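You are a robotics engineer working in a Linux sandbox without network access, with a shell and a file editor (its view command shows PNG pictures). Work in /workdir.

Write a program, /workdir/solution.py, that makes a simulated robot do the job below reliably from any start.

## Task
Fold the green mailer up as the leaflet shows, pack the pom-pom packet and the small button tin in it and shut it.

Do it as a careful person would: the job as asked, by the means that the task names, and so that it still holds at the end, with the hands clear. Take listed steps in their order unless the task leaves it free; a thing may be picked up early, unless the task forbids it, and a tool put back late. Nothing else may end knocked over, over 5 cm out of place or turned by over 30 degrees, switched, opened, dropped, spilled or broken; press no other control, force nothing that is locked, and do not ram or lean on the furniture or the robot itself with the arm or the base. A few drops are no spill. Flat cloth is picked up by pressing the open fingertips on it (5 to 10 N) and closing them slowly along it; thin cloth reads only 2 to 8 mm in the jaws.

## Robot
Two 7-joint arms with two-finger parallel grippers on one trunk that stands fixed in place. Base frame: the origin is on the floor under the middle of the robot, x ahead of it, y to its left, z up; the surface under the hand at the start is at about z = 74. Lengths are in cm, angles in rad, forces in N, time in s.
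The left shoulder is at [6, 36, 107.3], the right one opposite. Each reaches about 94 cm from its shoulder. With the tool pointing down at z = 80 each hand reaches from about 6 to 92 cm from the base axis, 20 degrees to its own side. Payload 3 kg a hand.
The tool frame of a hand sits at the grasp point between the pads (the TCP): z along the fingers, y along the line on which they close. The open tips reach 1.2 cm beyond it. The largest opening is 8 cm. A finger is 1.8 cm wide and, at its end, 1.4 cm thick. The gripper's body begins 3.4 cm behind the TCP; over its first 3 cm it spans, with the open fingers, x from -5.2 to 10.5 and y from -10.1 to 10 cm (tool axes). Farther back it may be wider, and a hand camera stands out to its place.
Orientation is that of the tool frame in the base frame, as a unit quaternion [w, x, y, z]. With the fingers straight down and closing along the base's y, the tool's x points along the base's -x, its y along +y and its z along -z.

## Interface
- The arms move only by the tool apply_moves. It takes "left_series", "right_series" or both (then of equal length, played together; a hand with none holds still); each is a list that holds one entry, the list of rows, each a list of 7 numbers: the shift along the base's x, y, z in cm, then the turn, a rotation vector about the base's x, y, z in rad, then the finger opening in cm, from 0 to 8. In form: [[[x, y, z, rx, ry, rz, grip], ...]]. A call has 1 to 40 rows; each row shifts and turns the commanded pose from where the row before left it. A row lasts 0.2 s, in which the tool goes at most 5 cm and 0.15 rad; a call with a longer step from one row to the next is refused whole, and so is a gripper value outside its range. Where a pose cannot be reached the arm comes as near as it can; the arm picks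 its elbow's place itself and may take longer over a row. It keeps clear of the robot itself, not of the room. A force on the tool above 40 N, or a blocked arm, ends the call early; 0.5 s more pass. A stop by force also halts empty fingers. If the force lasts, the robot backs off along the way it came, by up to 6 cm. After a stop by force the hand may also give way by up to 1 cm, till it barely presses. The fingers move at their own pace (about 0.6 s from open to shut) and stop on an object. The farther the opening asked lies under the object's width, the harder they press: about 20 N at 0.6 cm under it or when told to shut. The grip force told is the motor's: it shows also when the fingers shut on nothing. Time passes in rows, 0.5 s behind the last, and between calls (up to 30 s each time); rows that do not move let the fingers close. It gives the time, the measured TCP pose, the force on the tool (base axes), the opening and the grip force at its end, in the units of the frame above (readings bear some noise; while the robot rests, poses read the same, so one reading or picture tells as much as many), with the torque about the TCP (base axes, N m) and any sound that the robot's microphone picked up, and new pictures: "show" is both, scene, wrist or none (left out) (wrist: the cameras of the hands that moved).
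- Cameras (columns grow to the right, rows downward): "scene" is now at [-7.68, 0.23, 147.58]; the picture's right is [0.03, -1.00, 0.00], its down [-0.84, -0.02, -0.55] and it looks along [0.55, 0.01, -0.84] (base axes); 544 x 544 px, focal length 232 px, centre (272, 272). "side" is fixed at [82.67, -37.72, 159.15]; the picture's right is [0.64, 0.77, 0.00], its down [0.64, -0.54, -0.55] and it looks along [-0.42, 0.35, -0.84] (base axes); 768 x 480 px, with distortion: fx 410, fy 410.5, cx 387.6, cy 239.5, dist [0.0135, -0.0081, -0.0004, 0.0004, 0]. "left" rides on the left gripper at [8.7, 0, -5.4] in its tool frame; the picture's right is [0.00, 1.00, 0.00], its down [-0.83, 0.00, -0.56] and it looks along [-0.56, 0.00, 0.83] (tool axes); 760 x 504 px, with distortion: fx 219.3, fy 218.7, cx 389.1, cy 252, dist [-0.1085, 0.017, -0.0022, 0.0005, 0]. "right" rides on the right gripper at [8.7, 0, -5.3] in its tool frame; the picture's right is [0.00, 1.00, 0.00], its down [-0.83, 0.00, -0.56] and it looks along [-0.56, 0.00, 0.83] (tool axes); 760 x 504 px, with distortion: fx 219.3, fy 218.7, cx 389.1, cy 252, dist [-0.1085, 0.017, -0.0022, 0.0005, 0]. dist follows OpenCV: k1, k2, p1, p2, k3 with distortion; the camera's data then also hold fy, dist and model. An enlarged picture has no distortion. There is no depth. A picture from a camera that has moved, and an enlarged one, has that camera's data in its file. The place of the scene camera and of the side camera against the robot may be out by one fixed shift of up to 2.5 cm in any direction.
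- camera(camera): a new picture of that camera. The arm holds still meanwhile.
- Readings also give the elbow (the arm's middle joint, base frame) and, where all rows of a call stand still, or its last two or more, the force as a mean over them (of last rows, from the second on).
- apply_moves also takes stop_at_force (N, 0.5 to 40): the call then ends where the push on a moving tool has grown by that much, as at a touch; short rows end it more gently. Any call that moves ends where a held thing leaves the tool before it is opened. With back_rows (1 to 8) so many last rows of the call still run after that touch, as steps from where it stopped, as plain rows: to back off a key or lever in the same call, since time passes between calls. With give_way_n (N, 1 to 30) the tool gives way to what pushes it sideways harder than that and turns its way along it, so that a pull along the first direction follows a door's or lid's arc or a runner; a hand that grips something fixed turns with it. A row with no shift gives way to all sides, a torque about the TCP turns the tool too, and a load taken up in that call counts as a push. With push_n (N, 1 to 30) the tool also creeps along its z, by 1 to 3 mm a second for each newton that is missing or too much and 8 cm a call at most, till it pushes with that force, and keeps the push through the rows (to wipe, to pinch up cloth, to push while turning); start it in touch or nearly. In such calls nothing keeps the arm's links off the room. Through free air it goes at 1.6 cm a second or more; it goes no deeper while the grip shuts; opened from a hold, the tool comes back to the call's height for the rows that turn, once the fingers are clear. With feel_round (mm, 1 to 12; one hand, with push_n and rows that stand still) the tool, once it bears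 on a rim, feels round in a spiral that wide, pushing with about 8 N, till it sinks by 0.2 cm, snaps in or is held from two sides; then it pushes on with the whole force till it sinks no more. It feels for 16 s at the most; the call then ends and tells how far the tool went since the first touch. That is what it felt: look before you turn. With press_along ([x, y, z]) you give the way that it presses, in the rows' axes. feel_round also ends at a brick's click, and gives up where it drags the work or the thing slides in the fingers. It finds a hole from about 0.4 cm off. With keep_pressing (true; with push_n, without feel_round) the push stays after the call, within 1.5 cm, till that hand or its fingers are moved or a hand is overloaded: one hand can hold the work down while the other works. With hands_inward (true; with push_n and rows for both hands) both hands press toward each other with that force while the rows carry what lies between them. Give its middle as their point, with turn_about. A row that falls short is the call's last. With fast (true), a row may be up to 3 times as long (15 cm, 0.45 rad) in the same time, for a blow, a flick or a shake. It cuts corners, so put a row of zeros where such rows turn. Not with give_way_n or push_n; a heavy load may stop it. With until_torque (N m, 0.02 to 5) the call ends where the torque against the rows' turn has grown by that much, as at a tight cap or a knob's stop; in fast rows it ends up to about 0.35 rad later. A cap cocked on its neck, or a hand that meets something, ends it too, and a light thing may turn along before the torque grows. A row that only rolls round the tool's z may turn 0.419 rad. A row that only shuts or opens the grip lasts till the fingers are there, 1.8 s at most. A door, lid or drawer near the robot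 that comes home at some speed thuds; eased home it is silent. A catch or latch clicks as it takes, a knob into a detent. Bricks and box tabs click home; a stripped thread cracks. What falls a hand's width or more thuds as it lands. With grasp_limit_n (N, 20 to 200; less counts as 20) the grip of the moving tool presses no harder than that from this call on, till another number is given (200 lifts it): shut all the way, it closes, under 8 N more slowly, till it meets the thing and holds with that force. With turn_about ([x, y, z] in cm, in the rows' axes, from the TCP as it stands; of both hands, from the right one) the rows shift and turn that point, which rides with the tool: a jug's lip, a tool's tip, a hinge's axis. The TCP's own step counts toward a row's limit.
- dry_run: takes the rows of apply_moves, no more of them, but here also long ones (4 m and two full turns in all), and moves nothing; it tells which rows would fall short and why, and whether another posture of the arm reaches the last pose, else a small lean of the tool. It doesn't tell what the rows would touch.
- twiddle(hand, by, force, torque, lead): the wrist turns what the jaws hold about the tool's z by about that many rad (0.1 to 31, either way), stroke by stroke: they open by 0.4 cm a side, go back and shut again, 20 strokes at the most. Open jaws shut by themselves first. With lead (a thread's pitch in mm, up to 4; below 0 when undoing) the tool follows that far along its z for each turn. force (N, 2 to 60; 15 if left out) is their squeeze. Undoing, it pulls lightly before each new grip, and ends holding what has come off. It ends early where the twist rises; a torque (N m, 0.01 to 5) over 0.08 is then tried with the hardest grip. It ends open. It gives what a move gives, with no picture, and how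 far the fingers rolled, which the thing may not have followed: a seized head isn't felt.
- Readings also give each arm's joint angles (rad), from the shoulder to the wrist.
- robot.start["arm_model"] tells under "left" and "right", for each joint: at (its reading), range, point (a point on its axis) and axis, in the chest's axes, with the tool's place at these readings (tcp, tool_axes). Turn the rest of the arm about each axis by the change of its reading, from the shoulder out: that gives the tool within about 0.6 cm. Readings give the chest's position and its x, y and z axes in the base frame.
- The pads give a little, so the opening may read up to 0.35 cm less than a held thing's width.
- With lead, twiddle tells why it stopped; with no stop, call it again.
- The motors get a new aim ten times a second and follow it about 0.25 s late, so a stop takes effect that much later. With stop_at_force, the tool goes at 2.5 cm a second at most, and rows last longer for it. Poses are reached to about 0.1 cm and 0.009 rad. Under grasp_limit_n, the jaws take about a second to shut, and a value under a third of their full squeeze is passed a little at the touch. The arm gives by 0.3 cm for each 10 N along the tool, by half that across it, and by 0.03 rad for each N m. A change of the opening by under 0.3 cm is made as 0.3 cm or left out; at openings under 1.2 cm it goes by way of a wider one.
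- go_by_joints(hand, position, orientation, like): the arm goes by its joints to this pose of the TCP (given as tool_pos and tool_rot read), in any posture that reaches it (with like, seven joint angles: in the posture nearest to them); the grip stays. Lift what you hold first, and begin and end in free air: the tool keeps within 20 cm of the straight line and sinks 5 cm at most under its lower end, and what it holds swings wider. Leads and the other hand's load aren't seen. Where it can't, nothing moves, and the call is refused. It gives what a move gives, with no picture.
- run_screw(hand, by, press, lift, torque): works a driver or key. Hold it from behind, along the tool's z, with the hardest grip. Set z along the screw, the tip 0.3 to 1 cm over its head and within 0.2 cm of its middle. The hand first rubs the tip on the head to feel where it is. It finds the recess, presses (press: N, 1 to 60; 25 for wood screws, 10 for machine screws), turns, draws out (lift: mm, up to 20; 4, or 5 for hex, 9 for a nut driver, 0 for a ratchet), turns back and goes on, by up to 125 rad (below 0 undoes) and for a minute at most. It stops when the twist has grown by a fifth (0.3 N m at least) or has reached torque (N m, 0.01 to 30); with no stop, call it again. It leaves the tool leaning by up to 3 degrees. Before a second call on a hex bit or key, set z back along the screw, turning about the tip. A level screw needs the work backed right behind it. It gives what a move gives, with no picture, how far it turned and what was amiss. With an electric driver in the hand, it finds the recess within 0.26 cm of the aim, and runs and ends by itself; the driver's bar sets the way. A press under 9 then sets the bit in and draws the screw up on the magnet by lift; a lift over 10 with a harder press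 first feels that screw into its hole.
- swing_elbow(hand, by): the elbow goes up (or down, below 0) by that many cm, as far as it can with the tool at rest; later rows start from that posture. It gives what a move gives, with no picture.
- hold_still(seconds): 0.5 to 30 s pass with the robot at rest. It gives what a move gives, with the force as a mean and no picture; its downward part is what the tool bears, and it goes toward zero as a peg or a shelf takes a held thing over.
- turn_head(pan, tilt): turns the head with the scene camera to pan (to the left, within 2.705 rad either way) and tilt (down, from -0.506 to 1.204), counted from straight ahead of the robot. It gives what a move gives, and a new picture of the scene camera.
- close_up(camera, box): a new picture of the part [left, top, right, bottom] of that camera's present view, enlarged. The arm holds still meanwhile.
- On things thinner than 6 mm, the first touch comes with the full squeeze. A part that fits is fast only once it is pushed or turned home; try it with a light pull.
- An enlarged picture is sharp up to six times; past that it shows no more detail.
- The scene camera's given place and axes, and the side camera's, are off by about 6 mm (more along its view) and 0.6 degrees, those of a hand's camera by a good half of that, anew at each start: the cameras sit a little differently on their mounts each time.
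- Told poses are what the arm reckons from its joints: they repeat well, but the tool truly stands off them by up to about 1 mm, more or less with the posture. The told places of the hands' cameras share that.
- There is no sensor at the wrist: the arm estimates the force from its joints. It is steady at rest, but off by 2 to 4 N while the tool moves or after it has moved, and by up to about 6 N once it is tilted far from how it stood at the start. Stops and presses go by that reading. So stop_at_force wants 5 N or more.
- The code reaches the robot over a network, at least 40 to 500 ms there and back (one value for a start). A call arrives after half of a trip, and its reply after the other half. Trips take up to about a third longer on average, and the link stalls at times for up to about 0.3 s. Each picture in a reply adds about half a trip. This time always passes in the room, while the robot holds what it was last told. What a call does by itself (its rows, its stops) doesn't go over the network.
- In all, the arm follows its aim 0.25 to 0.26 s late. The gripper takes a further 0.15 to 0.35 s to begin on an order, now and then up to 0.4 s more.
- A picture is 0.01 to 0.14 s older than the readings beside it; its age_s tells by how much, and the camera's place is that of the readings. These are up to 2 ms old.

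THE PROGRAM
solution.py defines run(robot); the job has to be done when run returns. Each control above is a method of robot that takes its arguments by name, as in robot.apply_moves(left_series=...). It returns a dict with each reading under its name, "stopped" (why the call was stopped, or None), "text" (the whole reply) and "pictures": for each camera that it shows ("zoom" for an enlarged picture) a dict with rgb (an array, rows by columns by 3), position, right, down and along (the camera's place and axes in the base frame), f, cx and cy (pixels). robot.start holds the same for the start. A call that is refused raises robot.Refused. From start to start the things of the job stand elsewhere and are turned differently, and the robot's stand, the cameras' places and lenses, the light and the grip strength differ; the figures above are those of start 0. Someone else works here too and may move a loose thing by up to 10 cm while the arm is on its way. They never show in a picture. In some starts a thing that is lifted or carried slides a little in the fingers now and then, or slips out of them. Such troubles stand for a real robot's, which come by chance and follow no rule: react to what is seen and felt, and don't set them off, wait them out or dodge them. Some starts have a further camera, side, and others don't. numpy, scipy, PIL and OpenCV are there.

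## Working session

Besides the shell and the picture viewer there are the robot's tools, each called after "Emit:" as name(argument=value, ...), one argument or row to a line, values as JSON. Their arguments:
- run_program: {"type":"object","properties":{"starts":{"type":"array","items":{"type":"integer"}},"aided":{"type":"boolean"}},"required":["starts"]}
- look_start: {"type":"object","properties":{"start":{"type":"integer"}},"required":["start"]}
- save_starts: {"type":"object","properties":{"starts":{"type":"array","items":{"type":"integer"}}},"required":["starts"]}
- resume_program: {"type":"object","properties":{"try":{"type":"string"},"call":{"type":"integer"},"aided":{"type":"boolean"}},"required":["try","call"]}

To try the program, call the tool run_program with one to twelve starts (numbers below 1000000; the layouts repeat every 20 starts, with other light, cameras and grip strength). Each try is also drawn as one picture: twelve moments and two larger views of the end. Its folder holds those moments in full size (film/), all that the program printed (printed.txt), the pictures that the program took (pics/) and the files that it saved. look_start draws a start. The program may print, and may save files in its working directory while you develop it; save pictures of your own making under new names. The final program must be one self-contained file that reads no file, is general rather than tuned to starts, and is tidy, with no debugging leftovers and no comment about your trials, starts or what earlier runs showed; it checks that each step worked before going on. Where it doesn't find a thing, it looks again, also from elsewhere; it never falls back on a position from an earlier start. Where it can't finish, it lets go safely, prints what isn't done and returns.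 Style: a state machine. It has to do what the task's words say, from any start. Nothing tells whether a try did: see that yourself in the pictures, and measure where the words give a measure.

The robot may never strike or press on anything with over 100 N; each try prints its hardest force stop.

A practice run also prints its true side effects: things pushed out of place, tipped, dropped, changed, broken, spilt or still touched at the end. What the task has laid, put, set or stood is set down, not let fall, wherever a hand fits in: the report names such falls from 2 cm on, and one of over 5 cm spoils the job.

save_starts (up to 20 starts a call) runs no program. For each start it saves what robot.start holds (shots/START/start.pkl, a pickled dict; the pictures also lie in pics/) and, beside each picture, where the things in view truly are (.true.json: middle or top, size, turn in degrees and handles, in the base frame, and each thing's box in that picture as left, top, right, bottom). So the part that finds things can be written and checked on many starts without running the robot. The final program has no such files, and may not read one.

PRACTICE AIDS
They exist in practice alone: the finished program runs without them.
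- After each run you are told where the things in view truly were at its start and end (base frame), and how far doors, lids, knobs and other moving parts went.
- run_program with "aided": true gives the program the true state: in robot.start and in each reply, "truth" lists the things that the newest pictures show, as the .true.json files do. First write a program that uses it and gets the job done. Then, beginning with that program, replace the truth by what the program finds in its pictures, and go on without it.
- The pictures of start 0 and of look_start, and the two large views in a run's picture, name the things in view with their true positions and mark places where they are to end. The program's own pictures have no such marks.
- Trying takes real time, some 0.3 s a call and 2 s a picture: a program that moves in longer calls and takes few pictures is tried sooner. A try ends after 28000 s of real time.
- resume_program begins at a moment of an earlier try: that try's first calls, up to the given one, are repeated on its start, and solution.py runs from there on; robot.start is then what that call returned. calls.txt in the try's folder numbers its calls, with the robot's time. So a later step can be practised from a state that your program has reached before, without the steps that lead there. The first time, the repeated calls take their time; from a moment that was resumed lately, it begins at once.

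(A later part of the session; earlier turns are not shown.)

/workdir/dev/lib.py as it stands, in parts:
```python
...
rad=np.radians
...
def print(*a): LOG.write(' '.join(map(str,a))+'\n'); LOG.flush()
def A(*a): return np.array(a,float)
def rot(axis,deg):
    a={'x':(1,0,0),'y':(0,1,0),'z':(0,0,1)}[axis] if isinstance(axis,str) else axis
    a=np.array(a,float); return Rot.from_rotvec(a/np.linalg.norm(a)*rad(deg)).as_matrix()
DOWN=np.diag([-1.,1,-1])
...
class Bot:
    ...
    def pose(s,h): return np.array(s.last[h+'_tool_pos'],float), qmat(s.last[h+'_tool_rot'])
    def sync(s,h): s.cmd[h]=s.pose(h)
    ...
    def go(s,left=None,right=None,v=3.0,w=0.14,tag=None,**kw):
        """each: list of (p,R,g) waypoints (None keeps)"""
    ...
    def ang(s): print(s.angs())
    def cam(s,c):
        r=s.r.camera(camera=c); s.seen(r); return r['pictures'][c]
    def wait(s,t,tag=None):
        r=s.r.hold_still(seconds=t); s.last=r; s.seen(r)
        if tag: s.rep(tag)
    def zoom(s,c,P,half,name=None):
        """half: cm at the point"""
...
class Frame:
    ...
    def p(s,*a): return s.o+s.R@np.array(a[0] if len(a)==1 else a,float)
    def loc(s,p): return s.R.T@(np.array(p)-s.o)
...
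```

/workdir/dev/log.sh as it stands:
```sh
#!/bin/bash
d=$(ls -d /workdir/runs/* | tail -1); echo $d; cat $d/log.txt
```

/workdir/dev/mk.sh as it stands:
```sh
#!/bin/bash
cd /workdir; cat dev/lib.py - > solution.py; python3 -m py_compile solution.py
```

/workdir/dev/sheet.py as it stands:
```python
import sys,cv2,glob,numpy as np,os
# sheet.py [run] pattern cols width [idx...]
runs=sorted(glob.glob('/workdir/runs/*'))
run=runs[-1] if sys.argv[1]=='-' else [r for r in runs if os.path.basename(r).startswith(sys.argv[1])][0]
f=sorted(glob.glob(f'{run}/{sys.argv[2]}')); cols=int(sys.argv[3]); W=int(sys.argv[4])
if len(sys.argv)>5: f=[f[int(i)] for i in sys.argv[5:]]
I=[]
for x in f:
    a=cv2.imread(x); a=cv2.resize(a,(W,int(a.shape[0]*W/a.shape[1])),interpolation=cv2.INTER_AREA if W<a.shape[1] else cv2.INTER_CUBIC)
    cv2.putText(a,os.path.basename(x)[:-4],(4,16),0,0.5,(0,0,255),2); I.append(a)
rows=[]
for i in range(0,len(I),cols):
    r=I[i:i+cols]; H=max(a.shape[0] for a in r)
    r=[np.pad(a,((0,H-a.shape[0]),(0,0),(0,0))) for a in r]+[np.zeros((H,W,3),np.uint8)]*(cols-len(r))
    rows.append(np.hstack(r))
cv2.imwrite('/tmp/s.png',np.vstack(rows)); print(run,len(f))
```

Emit:
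run_program(
  starts=[17],
  aided=true,
)

```text
start 17: the program ran to its end; ended at 53 s after 36 calls; force stops 0; side effects: kit mailer is still touched; kit mailer left side is still touched; picture: runs/018_start17/film.png
truly, at the start (base frame, cm): green mailer middle [45.9, -4.6, 74.1], turned -89.0 degrees; pom-pom packet middle [43.1, 25.4, 74.9], turned 20.0 degrees; green mailer inside top [46.3, -4.6, 74.3], turned -89.0 degrees; small button tin middle [46.8, -37.0, 74.9], turned -46.0 degrees; green mailer left lid wing middle [63.1, 6.3, 74.1], turned to 0.0 degrees (shut 90.0, open 0.0); green mailer left back ear middle [54.3, 7.1, 74.1], turned to 0.0 degrees (shut 90.0, open 0.0); green mailer left inner wall middle [45.4, 14.8, 74.1], turned to 0.0 degrees (shut 90.0, open 0.0); green mailer left wall top middle [45.5, 11.4, 74.1], turned to 0.0 degrees (shut 90.0, open 0.0); mailer leaflet middle [86.0, 0.5, 87.3], turned -91.0 degrees; green mailer left outer wall middle [45.6, 7.9, 74.1], turned to -0.0 degrees (shut 90.0, open 0.0); green mailer right inner wall middle [46.4, -24.0, 74.1], turned to 0.0 degrees (shut 90.0, open 0.0); end board middle [50.5, 45.3, 79.1], turned -90.0 degrees; green mailer right wall top middle [46.3, -20.6, 74.1], turned to 0.0 degrees (shut 90.0, open 0.0); green mailer lid middle [63.3, -4.2, 74.1], turned to -0.0 degrees (shut 90.0, open 0.0); green mailer tuck flap middle [71.6, -4.0, 74.1], turned to -0.0 degrees (shut 90.0, open 0.0); green mailer right outer wall middle [46.2, -17.1, 74.1], turned to -0.0 degrees (shut 90.0, open 0.0)
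truly, at the end (base frame, cm): green mailer middle [46.3, -4.6, 74.1], turned -87.0 degrees; pom-pom packet middle [43.1, 25.4, 74.9], turned 20.0 degrees; green mailer inside top [46.7, -4.6, 74.3], turned -87.0 degrees; small button tin middle [46.8, -37.0, 74.9], turned -46.0 degrees; green mailer front wall middle [37.5, -5.0, 74.2], turned to 1.2 degrees (shut 90.0, open 0.0); green mailer right front ear middle [38.2, -16.5, 74.2], turned to 0.0 degrees (shut 90.0, open 0.0); green mailer left front ear middle [37.1, 6.5, 74.2], turned to 0.0 degrees (shut 90.0, open 0.0); green mailer left outer wall middle [45.7, 7.9, 74.1], turned to 0.0 degrees (shut 90.0, open 0.0); green mailer left wall top middle [45.6, 11.4, 74.2], turned to -0.0 degrees (shut 90.0, open 0.0); green mailer back wall middle [55.1, -4.2, 74.2], turned to -0.0 degrees (shut 90.0, open 0.0); green mailer left back ear middle [54.4, 7.3, 74.2], turned to 0.0 degrees (shut 90.0, open 0.0); green mailer right outer wall middle [46.9, -17.1, 74.2], turned to 0.0 degrees (shut 90.0, open 0.0); green mailer left inner wall middle [45.4, 14.8, 74.2], turned to -0.0 degrees (shut 90.0, open 0.0); green mailer right wall top middle [47.1, -20.6, 74.2], turned to -0.0 degrees (shut 90.0, open 0.0); green mailer right inner wall middle [47.2, -24.0, 74.2], turned to -0.0 degrees (shut 90.0, open 0.0); green mailer right back ear middle [55.5, -15.7, 74.2], turned to 0.0 degrees (shut 90.0, open 0.0)
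truly, parts that move: green mailer left lid wing turns from 90 (shut) to 0 (open) degrees: 0 at the start, 0 to 0 on the way, 0 at the end; green mailer left back ear turns from 90 (shut) to 0 (open) degrees: 0 at the start, 0 to 0 on the way, 0 at the end; green mailer left inner wall turns from 90 (shut) to 0 (open) degrees: 0 at the start, 0 to 0 on the way, -0 at the end; green mailer left wall top turns from 90 (shut) to 0 (open) degrees: 0 at the start, 0 to 0 on the way, -0 at the end; green mailer left outer wall turns from 90 (shut) to 0 (open) degrees: -0 at the start, -0 to -0 on the way, 0 at the end; green mailer right inner wall turns from 90 (shut) to 0 (open) degrees: 0 at the start, 0 to 0 on the way, -0 at the end; green mailer right wall top turns from 90 (shut) to 0 (open) degrees: 0 at the start, 0 to 0 on the way, -0 at the end; green mailer lid turns from 90 (shut) to 0 (open) degrees: -0 at the start, -0 to -0 on the way, -0 at the end
```

```bash
cd /workdir; dev/log.sh | cut -c1-200; python3 dev/sheet.py - 'pics/*zoom.png' 2 700
```

```text
/workdir/runs/018_start17
[a] t=3 |l F=-0,-1,2 |r F=0,1,-0 || [45.9, -4.6, 74.1] -89 0 front=0
[hold] t=8 |l ERR=[ 0.04 -0.02  0.51] 0d F=-5,3,15 || [45.9, -4.6, 74.1] -89 0 front=0
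[push0.25] t=11 |r F=-4,-1,2 || [46.0, -4.7, 74.1] -88 0 front=0
[-11.77  -5.16   0.12]
[lift2] t=12 |r F=-4,-0,-1 || [46.1, -4.6, 74.1] -88 0 front=1
[-11.67  -5.08   0.25]
[lift4] t=13 |r F=0,-1,-0 || [46.1, -4.6, 74.1] -88 0 front=1
[-11.56  -5.07   0.5 ]
|| [46.1, -4.7, 74.1] -88 0 front=1
[push0.4] t=25 |r F=-6,-1,0 || [46.2, -4.6, 74.1] -88 0 front=0
[-11.61  -5.16   0.03]
[lift2] t=26 |r F=-5,1,-1 || [46.2, -4.6, 74.1] -88 0 front=2
[-11.56  -5.17   0.2 ]
[lift4] t=27 |r F=-4,1,0 || [46.2, -4.6, 74.1] -88 0 front=2
[-11.54  -5.15   0.41]
[lift6] t=28 |r F=-2,1,-1 || [46.2, -4.6, 74.1] -88 0 front=1
[-11.36  -5.09   0.72]
|| [46.2, -4.6, 74.1] -88 0 front=1
[push0.6] t=40 |r ERR=[-0.24 -0.09 -0.07] 0d F=-5,0,0 || [46.2, -4.6, 74.1] -88 0 front=1
[-11.52  -5.09   0.01]
[lift2] t=41 |r F=-6,1,-0 || [46.3, -4.6, 74.1] -87 0 front=2
[-11.39  -5.14   0.19]
[lift4] t=42 |r F=-5,2,-1 || [46.3, -4.6, 74.1] -87 0 front=4
[-11.37  -5.16   0.4 ]
[lift6] t=43 |r F=-2,-0,-1 || [46.3, -4.6, 74.1] -87 0 front=1
[-11.14  -5.09   0.68]
|| [46.3, -4.6, 74.1] -87 0 front=1
/workdir/runs/018_start17 3
```

View /tmp/s.png

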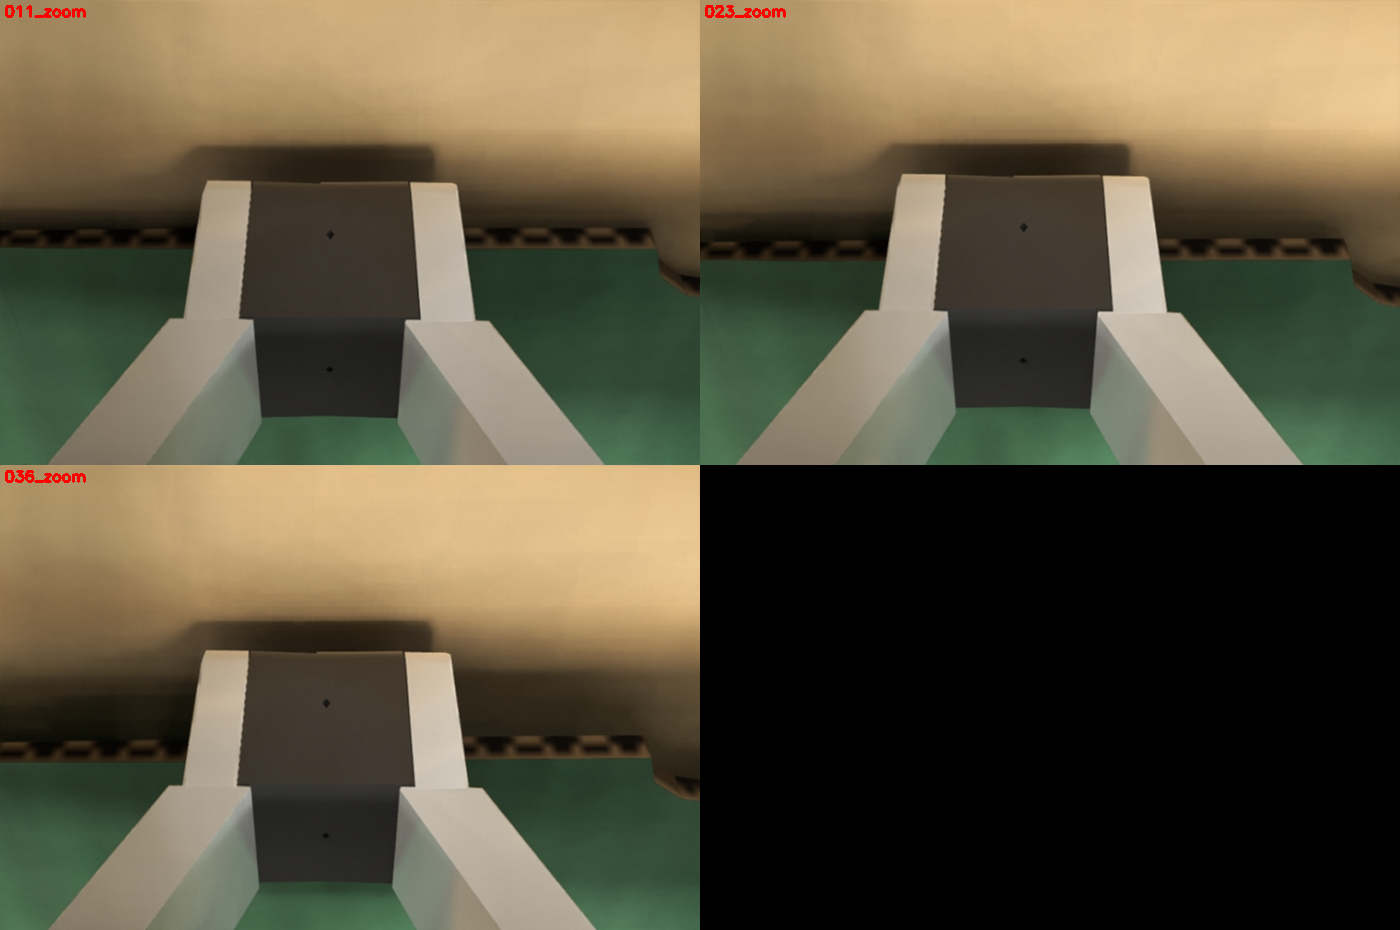

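```bash
cd /workdir; dev/mk.sh <<'E'
def run(robot):
    b=Bot(robot); b.watch=('front','back','lid','tuck')
    b.go(left=(b.cmd['left'][0]+A(0,0,2),None),v=1); b.sync('left')
    M=Frame(46.3,1.5,3); RH=rot('y',35)@DOWN
    R,tip=rot('y',-20)@DOWN,(-0.9,0,1.2)
    def at(a,r=5.0,off=0.15,y=-5): return M.at((-5.55-r*np.cos(rad(a))-off*np.sin(rad(a)),y,0.15+r*np.sin(rad(a))-off*np.cos(rad(a))),R,tip=tip)
    def seesaw():
        b.go(left=[M.at((3.5,4,3),RH),M.at((3.5,25,15),RH)])
        b.go(right=[M.at((-14,-4,8),R,tip=tip),M.at((-8,-3,8),DOWN)])
        for z in (2,1.5,1,0.7,0.45):
            b.go(right=M.at((-9,-3,z),DOWN),v=0.3,tag=f'press{z}',show='scene')
        b.zoom('scene',M.p(8,0,3),22)
        b.wait(5,tag='w'); b.cam('side'); b.ang()
        b.go(right=M.at((-9,-3,8),DOWN),v=0.5,tag='up',show='scene')
    b.go(right=[M.at((-9,-4,8),R,tip=tip),M.at((-14,-4,8),R,tip=tip)],left=M.at((4,3,2),RH),tag='a')
    seesaw()
    b.go(left=[M.at((3.5,4,8),RH),M.at((3.5,4,1.2),RH,g=8)],right=M.at((-14,-4,8),R,tip=tip))
    b.go(left=M.at((3.5,4,0.25),RH),v=0.2,tag='hold')
    b.go(right=[M.at((-14,-5,1),R,tip=tip),at(8)],v=1)
    b.go(right=[at(x) for x in range(10,71,5)],v=0.8,tag=f'fold'); b.wait(6)
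    b.go(right=[at(x) for x in range(70,20,-5)],v=0.8,tag=f'rel')
    seesaw()
E
```

```text
(no output)
```

Emit:
resume_program(
  try="013_start5",
  call=39,
  aided=true,
)

```text
start 5: the program ran to its end; ended at 175 s after 31 calls; force stops 0; side effects: none; picture: runs/019_start5/film.png
truly, at the start (base frame, cm): green mailer middle [50.7, 2.2, 74.1], turned -99.0 degrees; pom-pom packet middle [71.7, 39.3, 74.9], turned -65.0 degrees; green mailer inside top [51.1, 2.1, 74.3], turned -99.0 degrees; small button tin middle [50.3, -29.6, 74.9], turned 24.0 degrees; green mailer left inner wall middle [53.8, 21.3, 74.1], turned to 0.0 degrees (shut 90.0, open 0.0); green mailer left wall top middle [53.2, 17.9, 74.1], turned to 0.0 degrees (shut 90.0, open 0.0); green mailer left outer wall middle [52.7, 14.5, 74.1], turned to -0.0 degrees (shut 90.0, open 0.0); green mailer left back ear middle [61.1, 12.1, 74.1], turned to 0.0 degrees (shut 90.0, open 0.0); green mailer right inner wall middle [47.5, -17.0, 74.1], turned to 0.0 degrees (shut 90.0, open 0.0); green mailer right wall top middle [48.1, -13.6, 74.1], turned to 0.0 degrees (shut 90.0, open 0.0); green mailer left lid wing middle [69.6, 9.7, 74.1], turned to 0.0 degrees (shut 90.0, open 0.0); green mailer right back ear middle [57.4, -10.6, 74.1], turned to 0.0 degrees (shut 90.0, open 0.0); green mailer right outer wall middle [48.6, -10.2, 74.1], turned to -0.0 degrees (shut 90.0, open 0.0); green mailer left front ear middle [44.0, 14.9, 74.1], turned to -0.0 degrees (shut 90.0, open 0.0); end board middle [60.5, 55.3, 79.1], turned -90.0 degrees; green mailer right lid wing middle [66.2, -11.1, 74.1], turned to 0.0 degrees (shut 90.0, open 0.0)
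truly, at the end (base frame, cm): green mailer middle [46.4, 1.5, 74.2], turned -86.0 degrees; pom-pom packet middle [71.7, 39.3, 74.9], turned -65.0 degrees; green mailer inside top [46.8, 1.5, 74.3], turned -86.0 degrees; small button tin middle [50.3, -29.6, 74.9], turned 24.0 degrees; green mailer front wall middle [38.0, 0.9, 75.6], turned to 27.5 degrees (shut 90.0, open 0.0); green mailer right front ear middle [38.8, -10.5, 75.5], turned to 0.1 degrees (shut 90.0, open 0.0); green mailer right outer wall middle [47.2, -11.0, 74.2], turned to 0.1 degrees (shut 90.0, open 0.0); green mailer left front ear middle [37.3, 12.4, 75.5], turned to 0.0 degrees (shut 90.0, open 0.0); green mailer left inner wall middle [45.1, 20.8, 74.2], turned to 0.0 degrees (shut 90.0, open 0.0); green mailer right wall top middle [47.5, -14.5, 74.2], turned to -0.0 degrees (shut 90.0, open 0.0); green mailer left wall top middle [45.3, 17.4, 74.2], turned to -0.0 degrees (shut 90.0, open 0.0); green mailer left outer wall middle [45.6, 14.0, 74.2], turned to 0.3 degrees (shut 90.0, open 0.0); green mailer back wall middle [55.2, 2.1, 74.2], turned to -0.3 degrees (shut 90.0, open 0.0); green mailer right inner wall middle [47.7, -17.9, 74.2], turned to 0.0 degrees (shut 90.0, open 0.0); green mailer left back ear middle [54.3, 13.5, 74.2], turned to 0.1 degrees (shut 90.0, open 0.0); green mailer right back ear middle [55.8, -9.4, 74.2], turned to 0.0 degrees (shut 90.0, open 0.0)
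truly, parts that move: green mailer left inner wall turns from 90 (shut) to 0 (open) degrees: 0 at the start, 0 to 0 on the way, 0 at the end; green mailer left wall top turns from 90 (shut) to 0 (open) degrees: 0 at the start, 0 to 0 on the way, -0 at the end; green mailer left outer wall turns from 90 (shut) to 0 (open) degrees: -0 at the start, -0 to 0.7 on the way, 0.3 at the end; green mailer left back ear turns from 90 (shut) to 0 (open) degrees: 0 at the start, 0 to 0.1 on the way, 0.1 at the end; green mailer right inner wall turns from 90 (shut) to 0 (open) degrees: 0 at the start, 0 to 0 on the way, 0 at the end; green mailer right wall top turns from 90 (shut) to 0 (open) degrees: 0 at the start, 0 to 0 on the way, -0 at the end; green mailer left lid wing turns from 90 (shut) to 0 (open) degrees: 0 at the start, 0 to 0.1 on the way, 0 at the end; green mailer right back ear turns from 90 (shut) to 0 (open) degrees: 0 at the start, 0 to 0 on the way, 0 at the end
```

```bash
cd /workdir; dev/log.sh | cut -c1-200; python3 dev/sheet.py - 'pics/*zoom.png' 2 600
```

```text
/workdir/runs/019_start5
[a] t=97 |l F=1,-0,-2 |r F=1,-2,-1 || [46.2, 1.6, 74.1] -87 0 lid=0 back=0 front=20
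[press2] t=107 |r F=0,1,-0 || [46.2, 1.6, 74.1] -87 0 back=0 front=20
[press1.5] t=108 |r F=-0,-0,-1 || [46.2, 1.6, 74.2] -87 0 back=-0 front=15
[press1] t=110 |r F=-1,1,1 || [46.4, 1.6, 74.3] -87 1 back=-1 front=10
[press0.7] t=111 |r F=-1,0,1 || [46.3, 1.6, 74.7] -87 5 back=-1 front=10
[press0.45] t=113 |r F=-1,2,0 || [46.3, 1.6, 75.0] -87 9 back=-1 front=10
[w] t=120 |l F=2,-1,-2 |r F=-0,2,0 || [46.3, 1.6, 75.0] -87 9 back=-1 front=10
|| [46.3, 1.6, 75.0] -87 9 back=-1 front=10
[up] t=125 |r F=0,0,-1 || [46.3, 1.6, 74.2] -87 0 back=-0 front=15
[hold] t=130 |l ERR=[ 0.08 -0.    0.6 ] 0d F=-5,5,18 || [46.3, 1.6, 74.1] -87 0 lid=0 back=0 front=15
[fold] t=137 |r F=-3,-1,-3 || [46.7, 1.5, 74.3] -86 2 lid=0 back=2 front=64
[rel] t=147 |r F=-0,-1,-2 || [46.7, 1.5, 74.1] -86 0 lid=0 back=0 front=35
[press2] t=158 |r ERR=[-0.04  0.18 -0.25] 0d F=1,1,0 || [46.6, 1.5, 74.5] -86 3 back=-0 front=21
[press1.5] t=159 |r ERR=[ 0.03  0.15 -0.29] 0d F=1,-1,1 || [46.6, 1.5, 75.1] -86 9 back=-0 front=20
[press1] t=161 |r ERR=[-0.01  0.17 -0.27] 0d F=-2,1,0 || [46.5, 1.6, 75.7] -86 15 back=-0 front=20
[press0.7] t=162 |r ERR=[-0.02  0.17 -0.23] 0d F=-2,0,1 || [46.5, 1.6, 76.0] -86 19 back=-0 front=20
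[press0.45] t=163 |r ERR=[-0.01  0.2  -0.16] 0d F=-1,0,3 || [46.4, 1.5, 76.2] -86 21 back=-0 front=20
[w] t=170 |l F=1,1,-2 |r ERR=[-0.01  0.2  -0.16] 0d F=-1,0,3 || [46.4, 1.6, 76.2] -86 21 back=-0 front=20
|| [46.4, 1.6, 76.2] -86 21 back=-0 front=20
[up] t=175 |r ERR=[-0.05  0.18 -0.28] 0d F=1,-0,-1 || [46.4, 1.5, 74.2] -86 0 back=-0 front=28
/workdir/runs/019_start5 2
```

```bash
cd /workdir; sed -n '/def run/,$p' runs/013*/solution.py; cut -c1-150 runs/013*/log.txt | head -60
```

```text
def run(robot):
    b=Bot(robot); M=Frame(50.7,2.2,-9); b.watch=('front',)
    def two(M,x,z): return dict(left=M.at((x,19.5,z),DOWN,g=0),right=M.at((x,-19.5,z),DOWN,g=0))
    b.go(**two(M,7.5,2),tag='a'); b.go(**two(M,7.5,0.1),v=0.3); b.go(**two(M,6.2,0.1),v=0.3)
    M=Frame(45.5,2.2,0)
    b.go(**two(M,6.2,0.1),v=0.4,w=0.02,tag='pushed')
    b.go(**two(M,7,0.1),v=0.4); b.go(**two(M,7,10))
    RH=rot('y',25)@DOWN
    b.go(left=M.at((4,3,5),RH,g=8),right=M.at((-14,-12,8),DOWN,g=0),tag='a')
    b.cam('side'); m=b.T['green mailer']; M=Frame(*m['centre'][:2],m['yaw']+90)
    b.go(left=M.at((4,3,1.2),RH),v=1)
    b.go(left=M.at((4,3,0.3),RH),v=0.2,tag='hold')
    R,tip=rot('y',-25)@DOWN,(-0.9,0,0)
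    b.go(right=[M.at((-14,-4,5),R,tip=tip),M.at((-13,-4,0),R,tip=tip)],v=2)
    b.go(right=M.at((-11.6,-4,0),R,tip=tip),v=0.3,tag='touch')
    for a in (3,6,10,15,20,30):
        b.go(right=M.at((-5.65-5.7*np.cos(rad(a)),-4,5.7*np.sin(rad(a))),R,tip=tip),v=0.4,tag=f'a{a}')
    b.zoom('side',M.p(-8,-3,3),12)
    b.go(right=M.at((-14,-4,2),R,tip=tip),v=1,tag='back'); b.wait(3,'w')
    tip=(-0.9,0,1.2)
    def at(a,r=5.2,off=0.15): return M.at((-5.65-r*np.cos(rad(a))-off*np.sin(rad(a)),-4,0.15+r*np.sin(rad(a))-off*np.cos(rad(a))),R,tip=tip)
    b.go(right=[M.at((-13,-4,-0.3),R,tip=tip),at(-3,5.6)],v=0.5)
    a0=0
    for a in (45,60,90,110):
        b.go(right=[at(x,5.6 if x<60 else 5.0) for x in range(a0,a+1,5)],v=0.6,tag=f'fold{a}')
        b.zoom('side',M.p(-6,-3,3),12)
        a0=max(0,a-65)
        b.go(right=[at(x,5.6 if x<60 else 5.0) for x in range(a,a0-1,-5)],v=0.6,tag=f'rel{a0}'); b.wait(3,'w')
    b.wait(30,'w')
[a] t=3 |l F=1,1,-0 |r F=-0,-1,-0 || [50.7, 2.2, 74.1] -99 0 
[pushed] t=12 |l F=2,0,-1 |r F=2,0,-2 || [45.5, 1.7, 74.2] -90 0 
[a] t=18 |l F=1,-1,-1 |r F=0,-0,-2 || [45.5, 1.7, 74.2] -90 0 front=-0
[hold] t=23 |l ERR=[0.   0.12 0.39] 0d F=-2,4,11 || [45.5, 1.7, 74.1] -90 0 front=-0
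[touch] t=28 |r F=-5,-2,-2 || [45.7, 1.7, 74.2] -90 0 front=0
[a3] t=29 |r F=-6,-1,-3 || [45.9, 1.7, 74.2] -89 1 front=2
[a6] t=30 |r F=-6,-3,-2 || [45.9, 1.7, 74.3] -89 1 back=1 front=2
[a10] t=31 |r F=-6,-2,-2 || [46.0, 1.7, 74.4] -89 3 back=2 front=3
[a15] t=32 |r F=-6,-3,-2 || [46.0, 1.7, 74.5] -89 4 back=4 front=4
[a20] t=34 |r ERR=[-0.24 -0.17 -0.03] 0d F=-8,-3,-3 || [46.0, 1.7, 74.6] -89 5 back=5 front=5
[a30] t=35 |r ERR=[-0.32 -0.21  0.01] 0d F=-10,-3,-2 || [46.2, 1.7, 74.8] -89 7 back=7 front=8 Lo=1
[back] t=38 |r F=1,-0,-2 || [46.0, 1.7, 74.1] -89 0 front=1
[w] t=42 |l ERR=[0.28 0.13 0.41] 0d F=4,0,8 |r F=1,-0,-2 || [46.0, 1.7, 74.1] -89 0 front=1
[fold45] t=47 |r ERR=[-0.32 -0.17  0.13] 0d F=-12,-5,-1 || [46.4, 1.6, 75.2] -88 10 back=10 front=14 Lo=1 Ro=1
[rel0] t=51 |r F=-1,-1,-2 || [46.1, 1.6, 74.2] -88 0 front=2 Lo=1 Ro=1
[w] t=55 |l ERR=[0.31 0.12 0.42] 0d F=4,0,9 |r F=-2,-2,-2 || [46.1, 1.6, 74.2] -88 0 front=2 Lo=1 Ro=1
[fold60] t=59 |r F=-4,-2,-1 || [46.5, 1.6, 74.5] -87 4 back=4 front=44 Lo=1 Ro=1
[rel0] t=63 |r F=-1,-2,-2 || [46.3, 1.5, 74.1] -87 0 front=20
[w] t=67 |l ERR=[0.28 0.1  0.41] 0d F=4,2,7 |r F=-1,-2,-2 || [46.3, 1.5, 74.1] -87 0 front=20
[fold90] t=72 |r F=-0,-1,-2 || [46.3, 1.5, 74.1] -87 0 front=20
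[rel25] t=77 |r F=0,1,-2 || [46.3, 1.5, 74.1] -87 0 front=20
[w] t=81 |l ERR=[0.27 0.09 0.41] 0d F=4,2,8 |r F=-0,0,-2 || [46.3, 1.5, 74.1] -87 0 front=20
[fold110] t=85 |r F=-1,1,-1 || [46.3, 1.5, 74.1] -87 0 front=20
[rel45] t=90 |r F=1,0,-1 || [46.3, 1.5, 74.1] -87 0 front=20
[w] t=94 |l ERR=[0.25 0.09 0.41] 0d F=3,2,7 |r F=1,0,-1 || [46.3, 1.5, 74.1] -87 0 front=20
[w] t=125 |l ERR=[0.21 0.08 0.4 ] 0d F=3,2,8 |r F=1,0,-1 || [46.3, 1.5, 74.1] -87 0 front=20
```

```bash
cd /workdir
dev/mk.sh <<'E'
def lowest(R,g):
    P=np.array([(x,s*(g/2+y),1.2) for x in(-.9,.9) for y in(0,1.45) for s in(-1,1)]); return (P@R.T)[:,2].min()
def run(robot):
    b=Bot(robot); b.watch=('front',)
    M=Frame(45.9,-4.6,1.45); RH=rot('x',-20)@rot('z',-90)@DOWN
    b.go(left=M.at((0,7,5),RH,g=8),right=M.at((-13,-5,8),DOWN),tag='a')
    Z=rot('z',90)@DOWN
    for name,R,tip,g,d,z in (('pad',rot('y',-2.6)@rot('x',10)@Z,(0,4,1.2),8,0.5,0.03),('pad',rot('y',-2.6)@Z,(0,4,1.2),8,0.5,0.03),('pad',rot('y',-2.6)@Z,(0,4,1.2),8,0.8,0.0),
        ('over10',rot('y',10)@DOWN,(-.9,0,1.2),0,0.6,0.03),('ramp3',rot('y',-3)@DOWN,(-.9,0,1.2),0,0.6,0.03),('corner',rot('z',45)@DOWN,(-.9,-1.45,1.2),0,0.6,0.03)):
        b.cam('scene'); m=b.T['green mailer']; M=Frame(*m['centre'][:2],m['yaw']+90)
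        b.go(left=M.at((-0.3,7,1.2),RH),v=1); b.go(left=M.at((-0.3,7,-0.05),RH),v=0.2,tag='hold')
        dz=(R@np.array(tip))[2]-lowest(R,g)
        hx=-5.65; L=6.22
        def at(a,d,h=0): return M.at((hx-(L-d)*np.cos(rad(a)),-6,z+dz+h+(L-d)*np.sin(rad(a))),R,tip=tip,g=g)
        def tipat(): return M.loc(b.pose('right')[0]+b.pose('right')[1]@np.array(tip))-A(0,0,dz)
        b.go(right=[at(0,-0.6,4),at(0,-0.6,0.6)],v=2); b.go(right=at(0,-0.6),v=0.15)
        b.go(right=at(0,d),v=0.1,tag=f'{name} push{d} dz={dz:.2f}'); print(tipat())
        for a in (3,6,10,15,20,25,30,35):
            b.go(right=at(a,d),v=0.15,tag=f'lift{a}')
            if b.T['green mailer front wall']['now']<a*0.3: break
        b.go(right=[at(a,-1),at(a,-1,3)],v=1); b.go(left=M.at((-0.3,7,1.2),RH),v=0.5,tag='end')
        if b.T['green mailer front wall']['now']>3: break
E
python3 - <<'E'
import sys; sys.path.insert(0,'/workdir/dev')
from lib import *
print((rot('z',90)@DOWN)@A(0,4,0), (rot('z',90)@DOWN)@A(1,0,0), (rot('y',-2.6)@rot('z',90)@DOWN)@A(0,4,0),(rot('x',-20)@rot('z',-90)@DOWN)@A(0,0,1),(rot('x',10)@rot('z',90)@DOWN)@A(0,0,1),(rot('z',45)@DOWN)@A(-.9,-1.45,0))
E
```

```text
[-4.  0.  0.] [-0. -1.  0.] [-4.    0.   -0.18] [ 0.   -0.34 -0.94] [ 0.    0.17 -0.98] [ 1.66 -0.39  0.  ]
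```

Emit:
run_program(
  starts=[17],
  aided=true,
)

```text
start 17: the program ran to its end; ended at 98 s after 70 calls; force stops 1, the hardest at 40 N; side effects: none; picture: runs/020_start17/film.png
truly, at the start (base frame, cm): green mailer middle [45.9, -4.6, 74.1], turned -89.0 degrees; pom-pom packet middle [43.1, 25.4, 74.9], turned 20.0 degrees; green mailer inside top [46.3, -4.6, 74.3], turned -89.0 degrees; small button tin middle [46.8, -37.0, 74.9], turned -46.0 degrees; green mailer left lid wing middle [63.1, 6.3, 74.1], turned to 0.0 degrees (shut 90.0, open 0.0); green mailer left back ear middle [54.3, 7.1, 74.1], turned to 0.0 degrees (shut 90.0, open 0.0); green mailer left inner wall middle [45.4, 14.8, 74.1], turned to 0.0 degrees (shut 90.0, open 0.0); green mailer left wall top middle [45.5, 11.4, 74.1], turned to 0.0 degrees (shut 90.0, open 0.0); mailer leaflet middle [86.0, 0.5, 87.3], turned -91.0 degrees; green mailer left outer wall middle [45.6, 7.9, 74.1], turned to -0.0 degrees (shut 90.0, open 0.0); green mailer right inner wall middle [46.4, -24.0, 74.1], turned to 0.0 degrees (shut 90.0, open 0.0); end board middle [50.5, 45.3, 79.1], turned -90.0 degrees; green mailer right wall top middle [46.3, -20.6, 74.1], turned to 0.0 degrees (shut 90.0, open 0.0); green mailer lid middle [63.3, -4.2, 74.1], turned to -0.0 degrees (shut 90.0, open 0.0); green mailer tuck flap middle [71.6, -4.0, 74.1], turned to -0.0 degrees (shut 90.0, open 0.0); green mailer right outer wall middle [46.2, -17.1, 74.1], turned to -0.0 degrees (shut 90.0, open 0.0)
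truly, at the end (base frame, cm): green mailer middle [47.6, -4.4, 74.2], turned -83.0 degrees; pom-pom packet middle [43.1, 25.4, 74.9], turned 20.0 degrees; green mailer inside top [48.0, -4.3, 74.3], turned -83.0 degrees; small button tin middle [46.8, -37.0, 74.9], turned -46.0 degrees; green mailer left outer wall middle [46.0, 8.0, 74.2], turned to 0.5 degrees (shut 90.0, open 0.0); green mailer left wall top middle [45.6, 11.5, 74.2], turned to -0.0 degrees (shut 90.0, open 0.0); green mailer left front ear middle [37.6, 5.9, 74.6], turned to 0.1 degrees (shut 90.0, open 0.0); green mailer left back ear middle [54.7, 8.1, 74.2], turned to 0.5 degrees (shut 90.0, open 0.0); green mailer front wall middle [38.9, -5.5, 74.6], turned to 8.2 degrees (shut 90.0, open 0.0); green mailer right front ear middle [40.4, -16.9, 74.6], turned to -0.0 degrees (shut 90.0, open 0.0); green mailer left inner wall middle [45.1, 14.9, 74.2], turned to -0.0 degrees (shut 90.0, open 0.0); green mailer back wall middle [56.3, -3.3, 74.2], turned to 0.0 degrees (shut 90.0, open 0.0); green mailer right outer wall middle [49.1, -16.8, 74.2], turned to 0.1 degrees (shut 90.0, open 0.0); green mailer left lid wing middle [63.6, 8.3, 74.2], turned to 0.5 degrees (shut 90.0, open 0.0); green mailer right wall top middle [49.6, -20.2, 74.2], turned to -0.1 degrees (shut 90.0, open 0.0); green mailer lid middle [64.9, -2.2, 74.2], turned to 0.0 degrees (shut 90.0, open 0.0)
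truly, parts that move: green mailer left lid wing turns from 90 (shut) to 0 (open) degrees: 0 at the start, 0 to 0.5 on the way, 0.5 at the end; green mailer left back ear turns from 90 (shut) to 0 (open) degrees: 0 at the start, 0 to 0.5 on the way, 0.5 at the end; green mailer left inner wall turns from 90 (shut) to 0 (open) degrees: 0 at the start, 0 to 0 on the way, -0 at the end; green mailer left wall top turns from 90 (shut) to 0 (open) degrees: 0 at the start, 0 to 0 on the way, -0 at the end; green mailer left outer wall turns from 90 (shut) to 0 (open) degrees: -0 at the start, -0 to 0.6 on the way, 0.5 at the end; green mailer right inner wall turns from 90 (shut) to 0 (open) degrees: 0 at the start, 0 to 0 on the way, -0 at the end; green mailer right wall top turns from 90 (shut) to 0 (open) degrees: 0 at the start, -0.1 to 0 on the way, -0.1 at the end; green mailer lid turns from 90 (shut) to 0 (open) degrees: -0 at the start, -0 to -0 on the way, 0 at the end
```

```bash
cd /workdir; dev/log.sh | cut -c1-200
```

```text
/workdir/runs/020_start17
[a] t=3 |l F=-2,-2,1 |r F=1,-0,-1 || [45.9, -4.6, 74.1] -89 0 front=0
[hold] t=6 |l ERR=[ 0.01 -0.05  0.62] 0d F=-6,1,19 || [45.9, -4.6, 74.1] -89 0 front=0
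[pad push0.5 dz=0.22] t=14 |r ERR=[-0.28 -0.17 -0.  ] 0d F=-5,-1,0 || [46.1, -4.6, 74.1] -88 0 front=0
[-11.66  -6.19   0.03]
[lift3] t=15 |r ERR=[-0.25 -0.14 -0.03] 0d F=-4,1,1 || [46.1, -4.6, 74.1] -88 0 front=2
[lift6] t=16 |r ERR=[-0.24 -0.16 -0.07] 0d F=-3,3,-1 || [46.1, -4.6, 74.1] -88 0 front=5
[lift10] t=17 |r F=0,1,-1 || [46.1, -4.6, 74.1] -88 0 front=1
[end] t=20 |l F=-1,-2,1 || [46.1, -4.7, 74.2] -88 0 front=1
[hold] t=22 |l ERR=[ 0.03 -0.03  0.65] 0d F=-6,3,17 || [46.1, -4.7, 74.1] -88 0 front=1
[pad push0.5 dz=0.07] t=28 |r ERR=[-0.3  -0.2  -0.08] 1d F=-5,-0,1 || [46.3, -4.6, 74.1] -88 0 front=0
[-11.68  -6.2   -0.01]
[lift3] t=29 |r ERR=[-0.29 -0.21 -0.09] 0d F=-3,-0,-1 || [46.3, -4.6, 74.1] -87 0 front=3
[lift6] t=30 |r ERR=[-0.23 -0.21 -0.06] 0d F=-3,0,-2 || [46.3, -4.6, 74.1] -87 0 front=5
[lift10] t=31 |r F=1,1,0 || [46.4, -4.6, 74.1] -87 0 front=0
[end] t=34 |l F=-1,-2,0 || [46.3, -4.6, 74.2] -87 0 front=0
[hold] t=36 |l ERR=[-0.01 -0.02  0.64] 0d F=-4,0,18 || [46.3, -4.6, 74.1] -87 0 front=0
[pad push0.8 dz=0.07] t=42 |r ERR=[-0.29 -0.28 -0.03] 1d F=-6,-3,-0 || [46.7, -4.5, 74.1] -86 0 front=0
[-11.38  -6.28   0.01]
[lift3] t=43 |r ERR=[-0.3  -0.19 -0.11] 1d F=-4,-2,0 || [46.7, -4.5, 74.1] -86 0 front=2
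[lift6] t=44 |r ERR=[-0.3  -0.19 -0.06] 0d F=-3,-3,0 || [46.7, -4.5, 74.1] -86 0 front=5
[lift10] t=45 |r ERR=[-0.28 -0.16 -0.11] 0d F=-3,-2,-1 || [46.7, -4.5, 74.2] -86 0 front=7
[lift15] t=47 |r F=-0,-0,-0 || [46.7, -4.5, 74.1] -86 0 front=0
[end] t=50 |l F=-0,-1,-0 || [46.7, -4.5, 74.2] -86 0 front=0
[hold] t=52 |l ERR=[ 0.02 -0.04  0.65] 0d F=-5,2,20 || [46.7, -4.6, 74.1] -86 0 front=0
  STOP over10 push0.6 dz=0.00 stopped in row 3 (right hand): the force on the tool passed its limit at 40 N (the readings are from after the stop); the commanded pose is now the measured one
[over10 push0.6 dz=0.00] t=58 |r F=1,1,-1 g=0.61 || [46.7, -4.6, 74.1] -86 0 front=0
[-12.32  -6.16   0.01]
  NOTE lift3 stops so far: 1, the hardest at 40 N
[lift3] t=60 |r F=-1,0,0 || [47.1, -4.4, 74.1] -84 0 front=-0
  NOTE None stops so far: 1, the hardest at 40 N
  NOTE end stops so far: 1, the hardest at 40 N
[end] t=63 |l F=-1,-1,1 || [47.1, -4.4, 74.1] -84 0 front=0
  NOTE None stops so far: 1, the hardest at 40 N
  NOTE hold stops so far: 1, the hardest at 40 N
[hold] t=66 |l ERR=[ 0.06 -0.04  0.63] 0d F=-5,2,18 || [47.1, -4.4, 74.1] -84 0 front=0
  NOTE None stops so far: 1, the hardest at 40 N
  NOTE None stops so far: 1, the hardest at 40 N
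  NOTE ramp3 push0.6 dz=0.09 stops so far: 1, the hardest at 40 N
[ramp3 push0.6 dz=0.09] t=71 |r ERR=[-0.34 -0.04 -0.01] 0d F=-8,-2,3 || [47.4, -4.4, 74.1] -83 0 front=0
[-11.62  -6.01   0.02]
  NOTE lift3 stops so far: 1, the hardest at 40 N
[lift3] t=72 |r ERR=[-0.26 -0.05 -0.1 ] 0d F=-6,-3,0 || [47.4, -4.4, 74.1] -83 0 front=2
  NOTE lift6 stops so far: 1, the hardest at 40 N
[lift6] t=73 |r F=0,1,1 || [47.4, -4.4, 74.1] -83 0 front=1
  NOTE None stops so far: 1, the hardest at 40 N
  NOTE end stops so far: 1, the hardest at 40 N
[end] t=76 |l F=-0,-0,0 || [47.3, -4.4, 74.1] -83 0 front=1
  NOTE None stops so far: 1, the hardest at 40 N
  NOTE hold stops so far: 1, the hardest at 40 N
[hold] t=79 |l ERR=[0.02 0.04 0.64] 0d F=-6,2,20 || [47.3, -4.4, 74.1] -83 0 front=1
  NOTE None stops so far: 1, the hardest at 40 N
  NOTE None stops so far: 1, the hardest at 40 N
  NOTE corner push0.6 dz=0.00 stops so far: 1, the hardest at 40 N
[corner push0.6 dz=0.00] t=85 |r ERR=[-0.4  -0.12  0.01] 0d F=-7,-4,2 || [47.5, -4.4, 74.1] -83 0 front=1
[-11.69  -6.08   0.03]
  NOTE lift3 stops so far: 1, the hardest at 40 N
[lift3] t=86 |r ERR=[-0.26 -0.17 -0.11] 0d F=-6,-2,-1 || [47.6, -4.4, 74.1] -83 0 front=2
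  NOTE lift6 stops so far: 1, the hardest at 40 N
[lift6] t=87 |r ERR=[-0.3  -0.15 -0.17] 0d F=-3,-2,-1 || [47.6, -4.4, 74.1] -83 0 front=5
  NOTE lift10 stops so far: 1, the hardest at 40 N
[lift10] t=88 |r ERR=[-0.27 -0.16 -0.18] 0d F=-4,-0,-2 || [47.6, -4.4, 74.2] -83 0 front=8
  NOTE lift15 stops so far: 1, the hardest at 40 N
[lift15] t=90 |r ERR=[-0.28 -0.14 -0.18] 0d F=-4,-2,-2 || [47.6, -4.4, 74.2] -83 0 front=12
  NOTE lift20 stops so far: 1, the hardest at 40 N
[lift20] t=91 |r ERR=[-0.29 -0.16 -0.15] 0d F=-3,-1,-4 || [47.6, -4.4, 74.2] -83 0 front=16
  NOTE lift25 stops so far: 1, the hardest at 40 N
[lift25] t=92 |r ERR=[-0.29 -0.18 -0.21] 0d F=-6,-0,-4 || [47.6, -4.4, 74.2] -83 0 front=20
  NOTE lift30 stops so far: 1, the hardest at 40 N
[lift30] t=94 |r ERR=[-0.29 -0.17 -0.19] 1d F=-6,-4,-1 || [47.7, -4.4, 74.2] -83 0 front=24
  NOTE lift35 stops so far: 1, the hardest at 40 N
[lift35] t=95 |r ERR=[-0.28 -0.18 -0.12] 1d F=-7,-6,-1 || [47.7, -4.4, 74.2] -83 0 front=29
  NOTE None stops so far: 1, the hardest at 40 N
  NOTE end stops so far: 1, the hardest at 40 N
[end] t=98 |l F=-1,-1,1 || [47.6, -4.4, 74.2] -83 0 front=8
```

```bash
cd /workdir
for r in 003 004 005; do ls runs/${r}*/pics | grep png | tr '\n' ' '; echo; done
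```

```text
000_left.png 000_right.png 000_scene.png 000_side.png 002_scene.png 003_zoom.png 004_side.png 005_zoom.png 007_zoom.png 008_zoom.png 011_left.png 012_zoom.png 013_left.png 014_zoom.png 016_left.png 017_zoom.png 018_left.png 019_zoom.png 022_zoom.png 023_zoom.png 024_zoom.png 025_zoom.png 026_zoom.png 027_zoom.png 028_zoom.png 029_zoom.png 030_side.png 
000_left.png 000_right.png 000_scene.png 000_side.png 024_scene.png 025_zoom.png 
000_left.png 000_right.png 000_scene.png 000_side.png 017_scene.png 018_zoom.png 030_zoom.png 
```

```bash
cd /workdir; python3 dev/sheet.py 003 'pics/0[0-2]*zoom.png' 4 400 0 1 2 3 4 5 6 7
```

```text
/workdir/runs/003_start17 8
```

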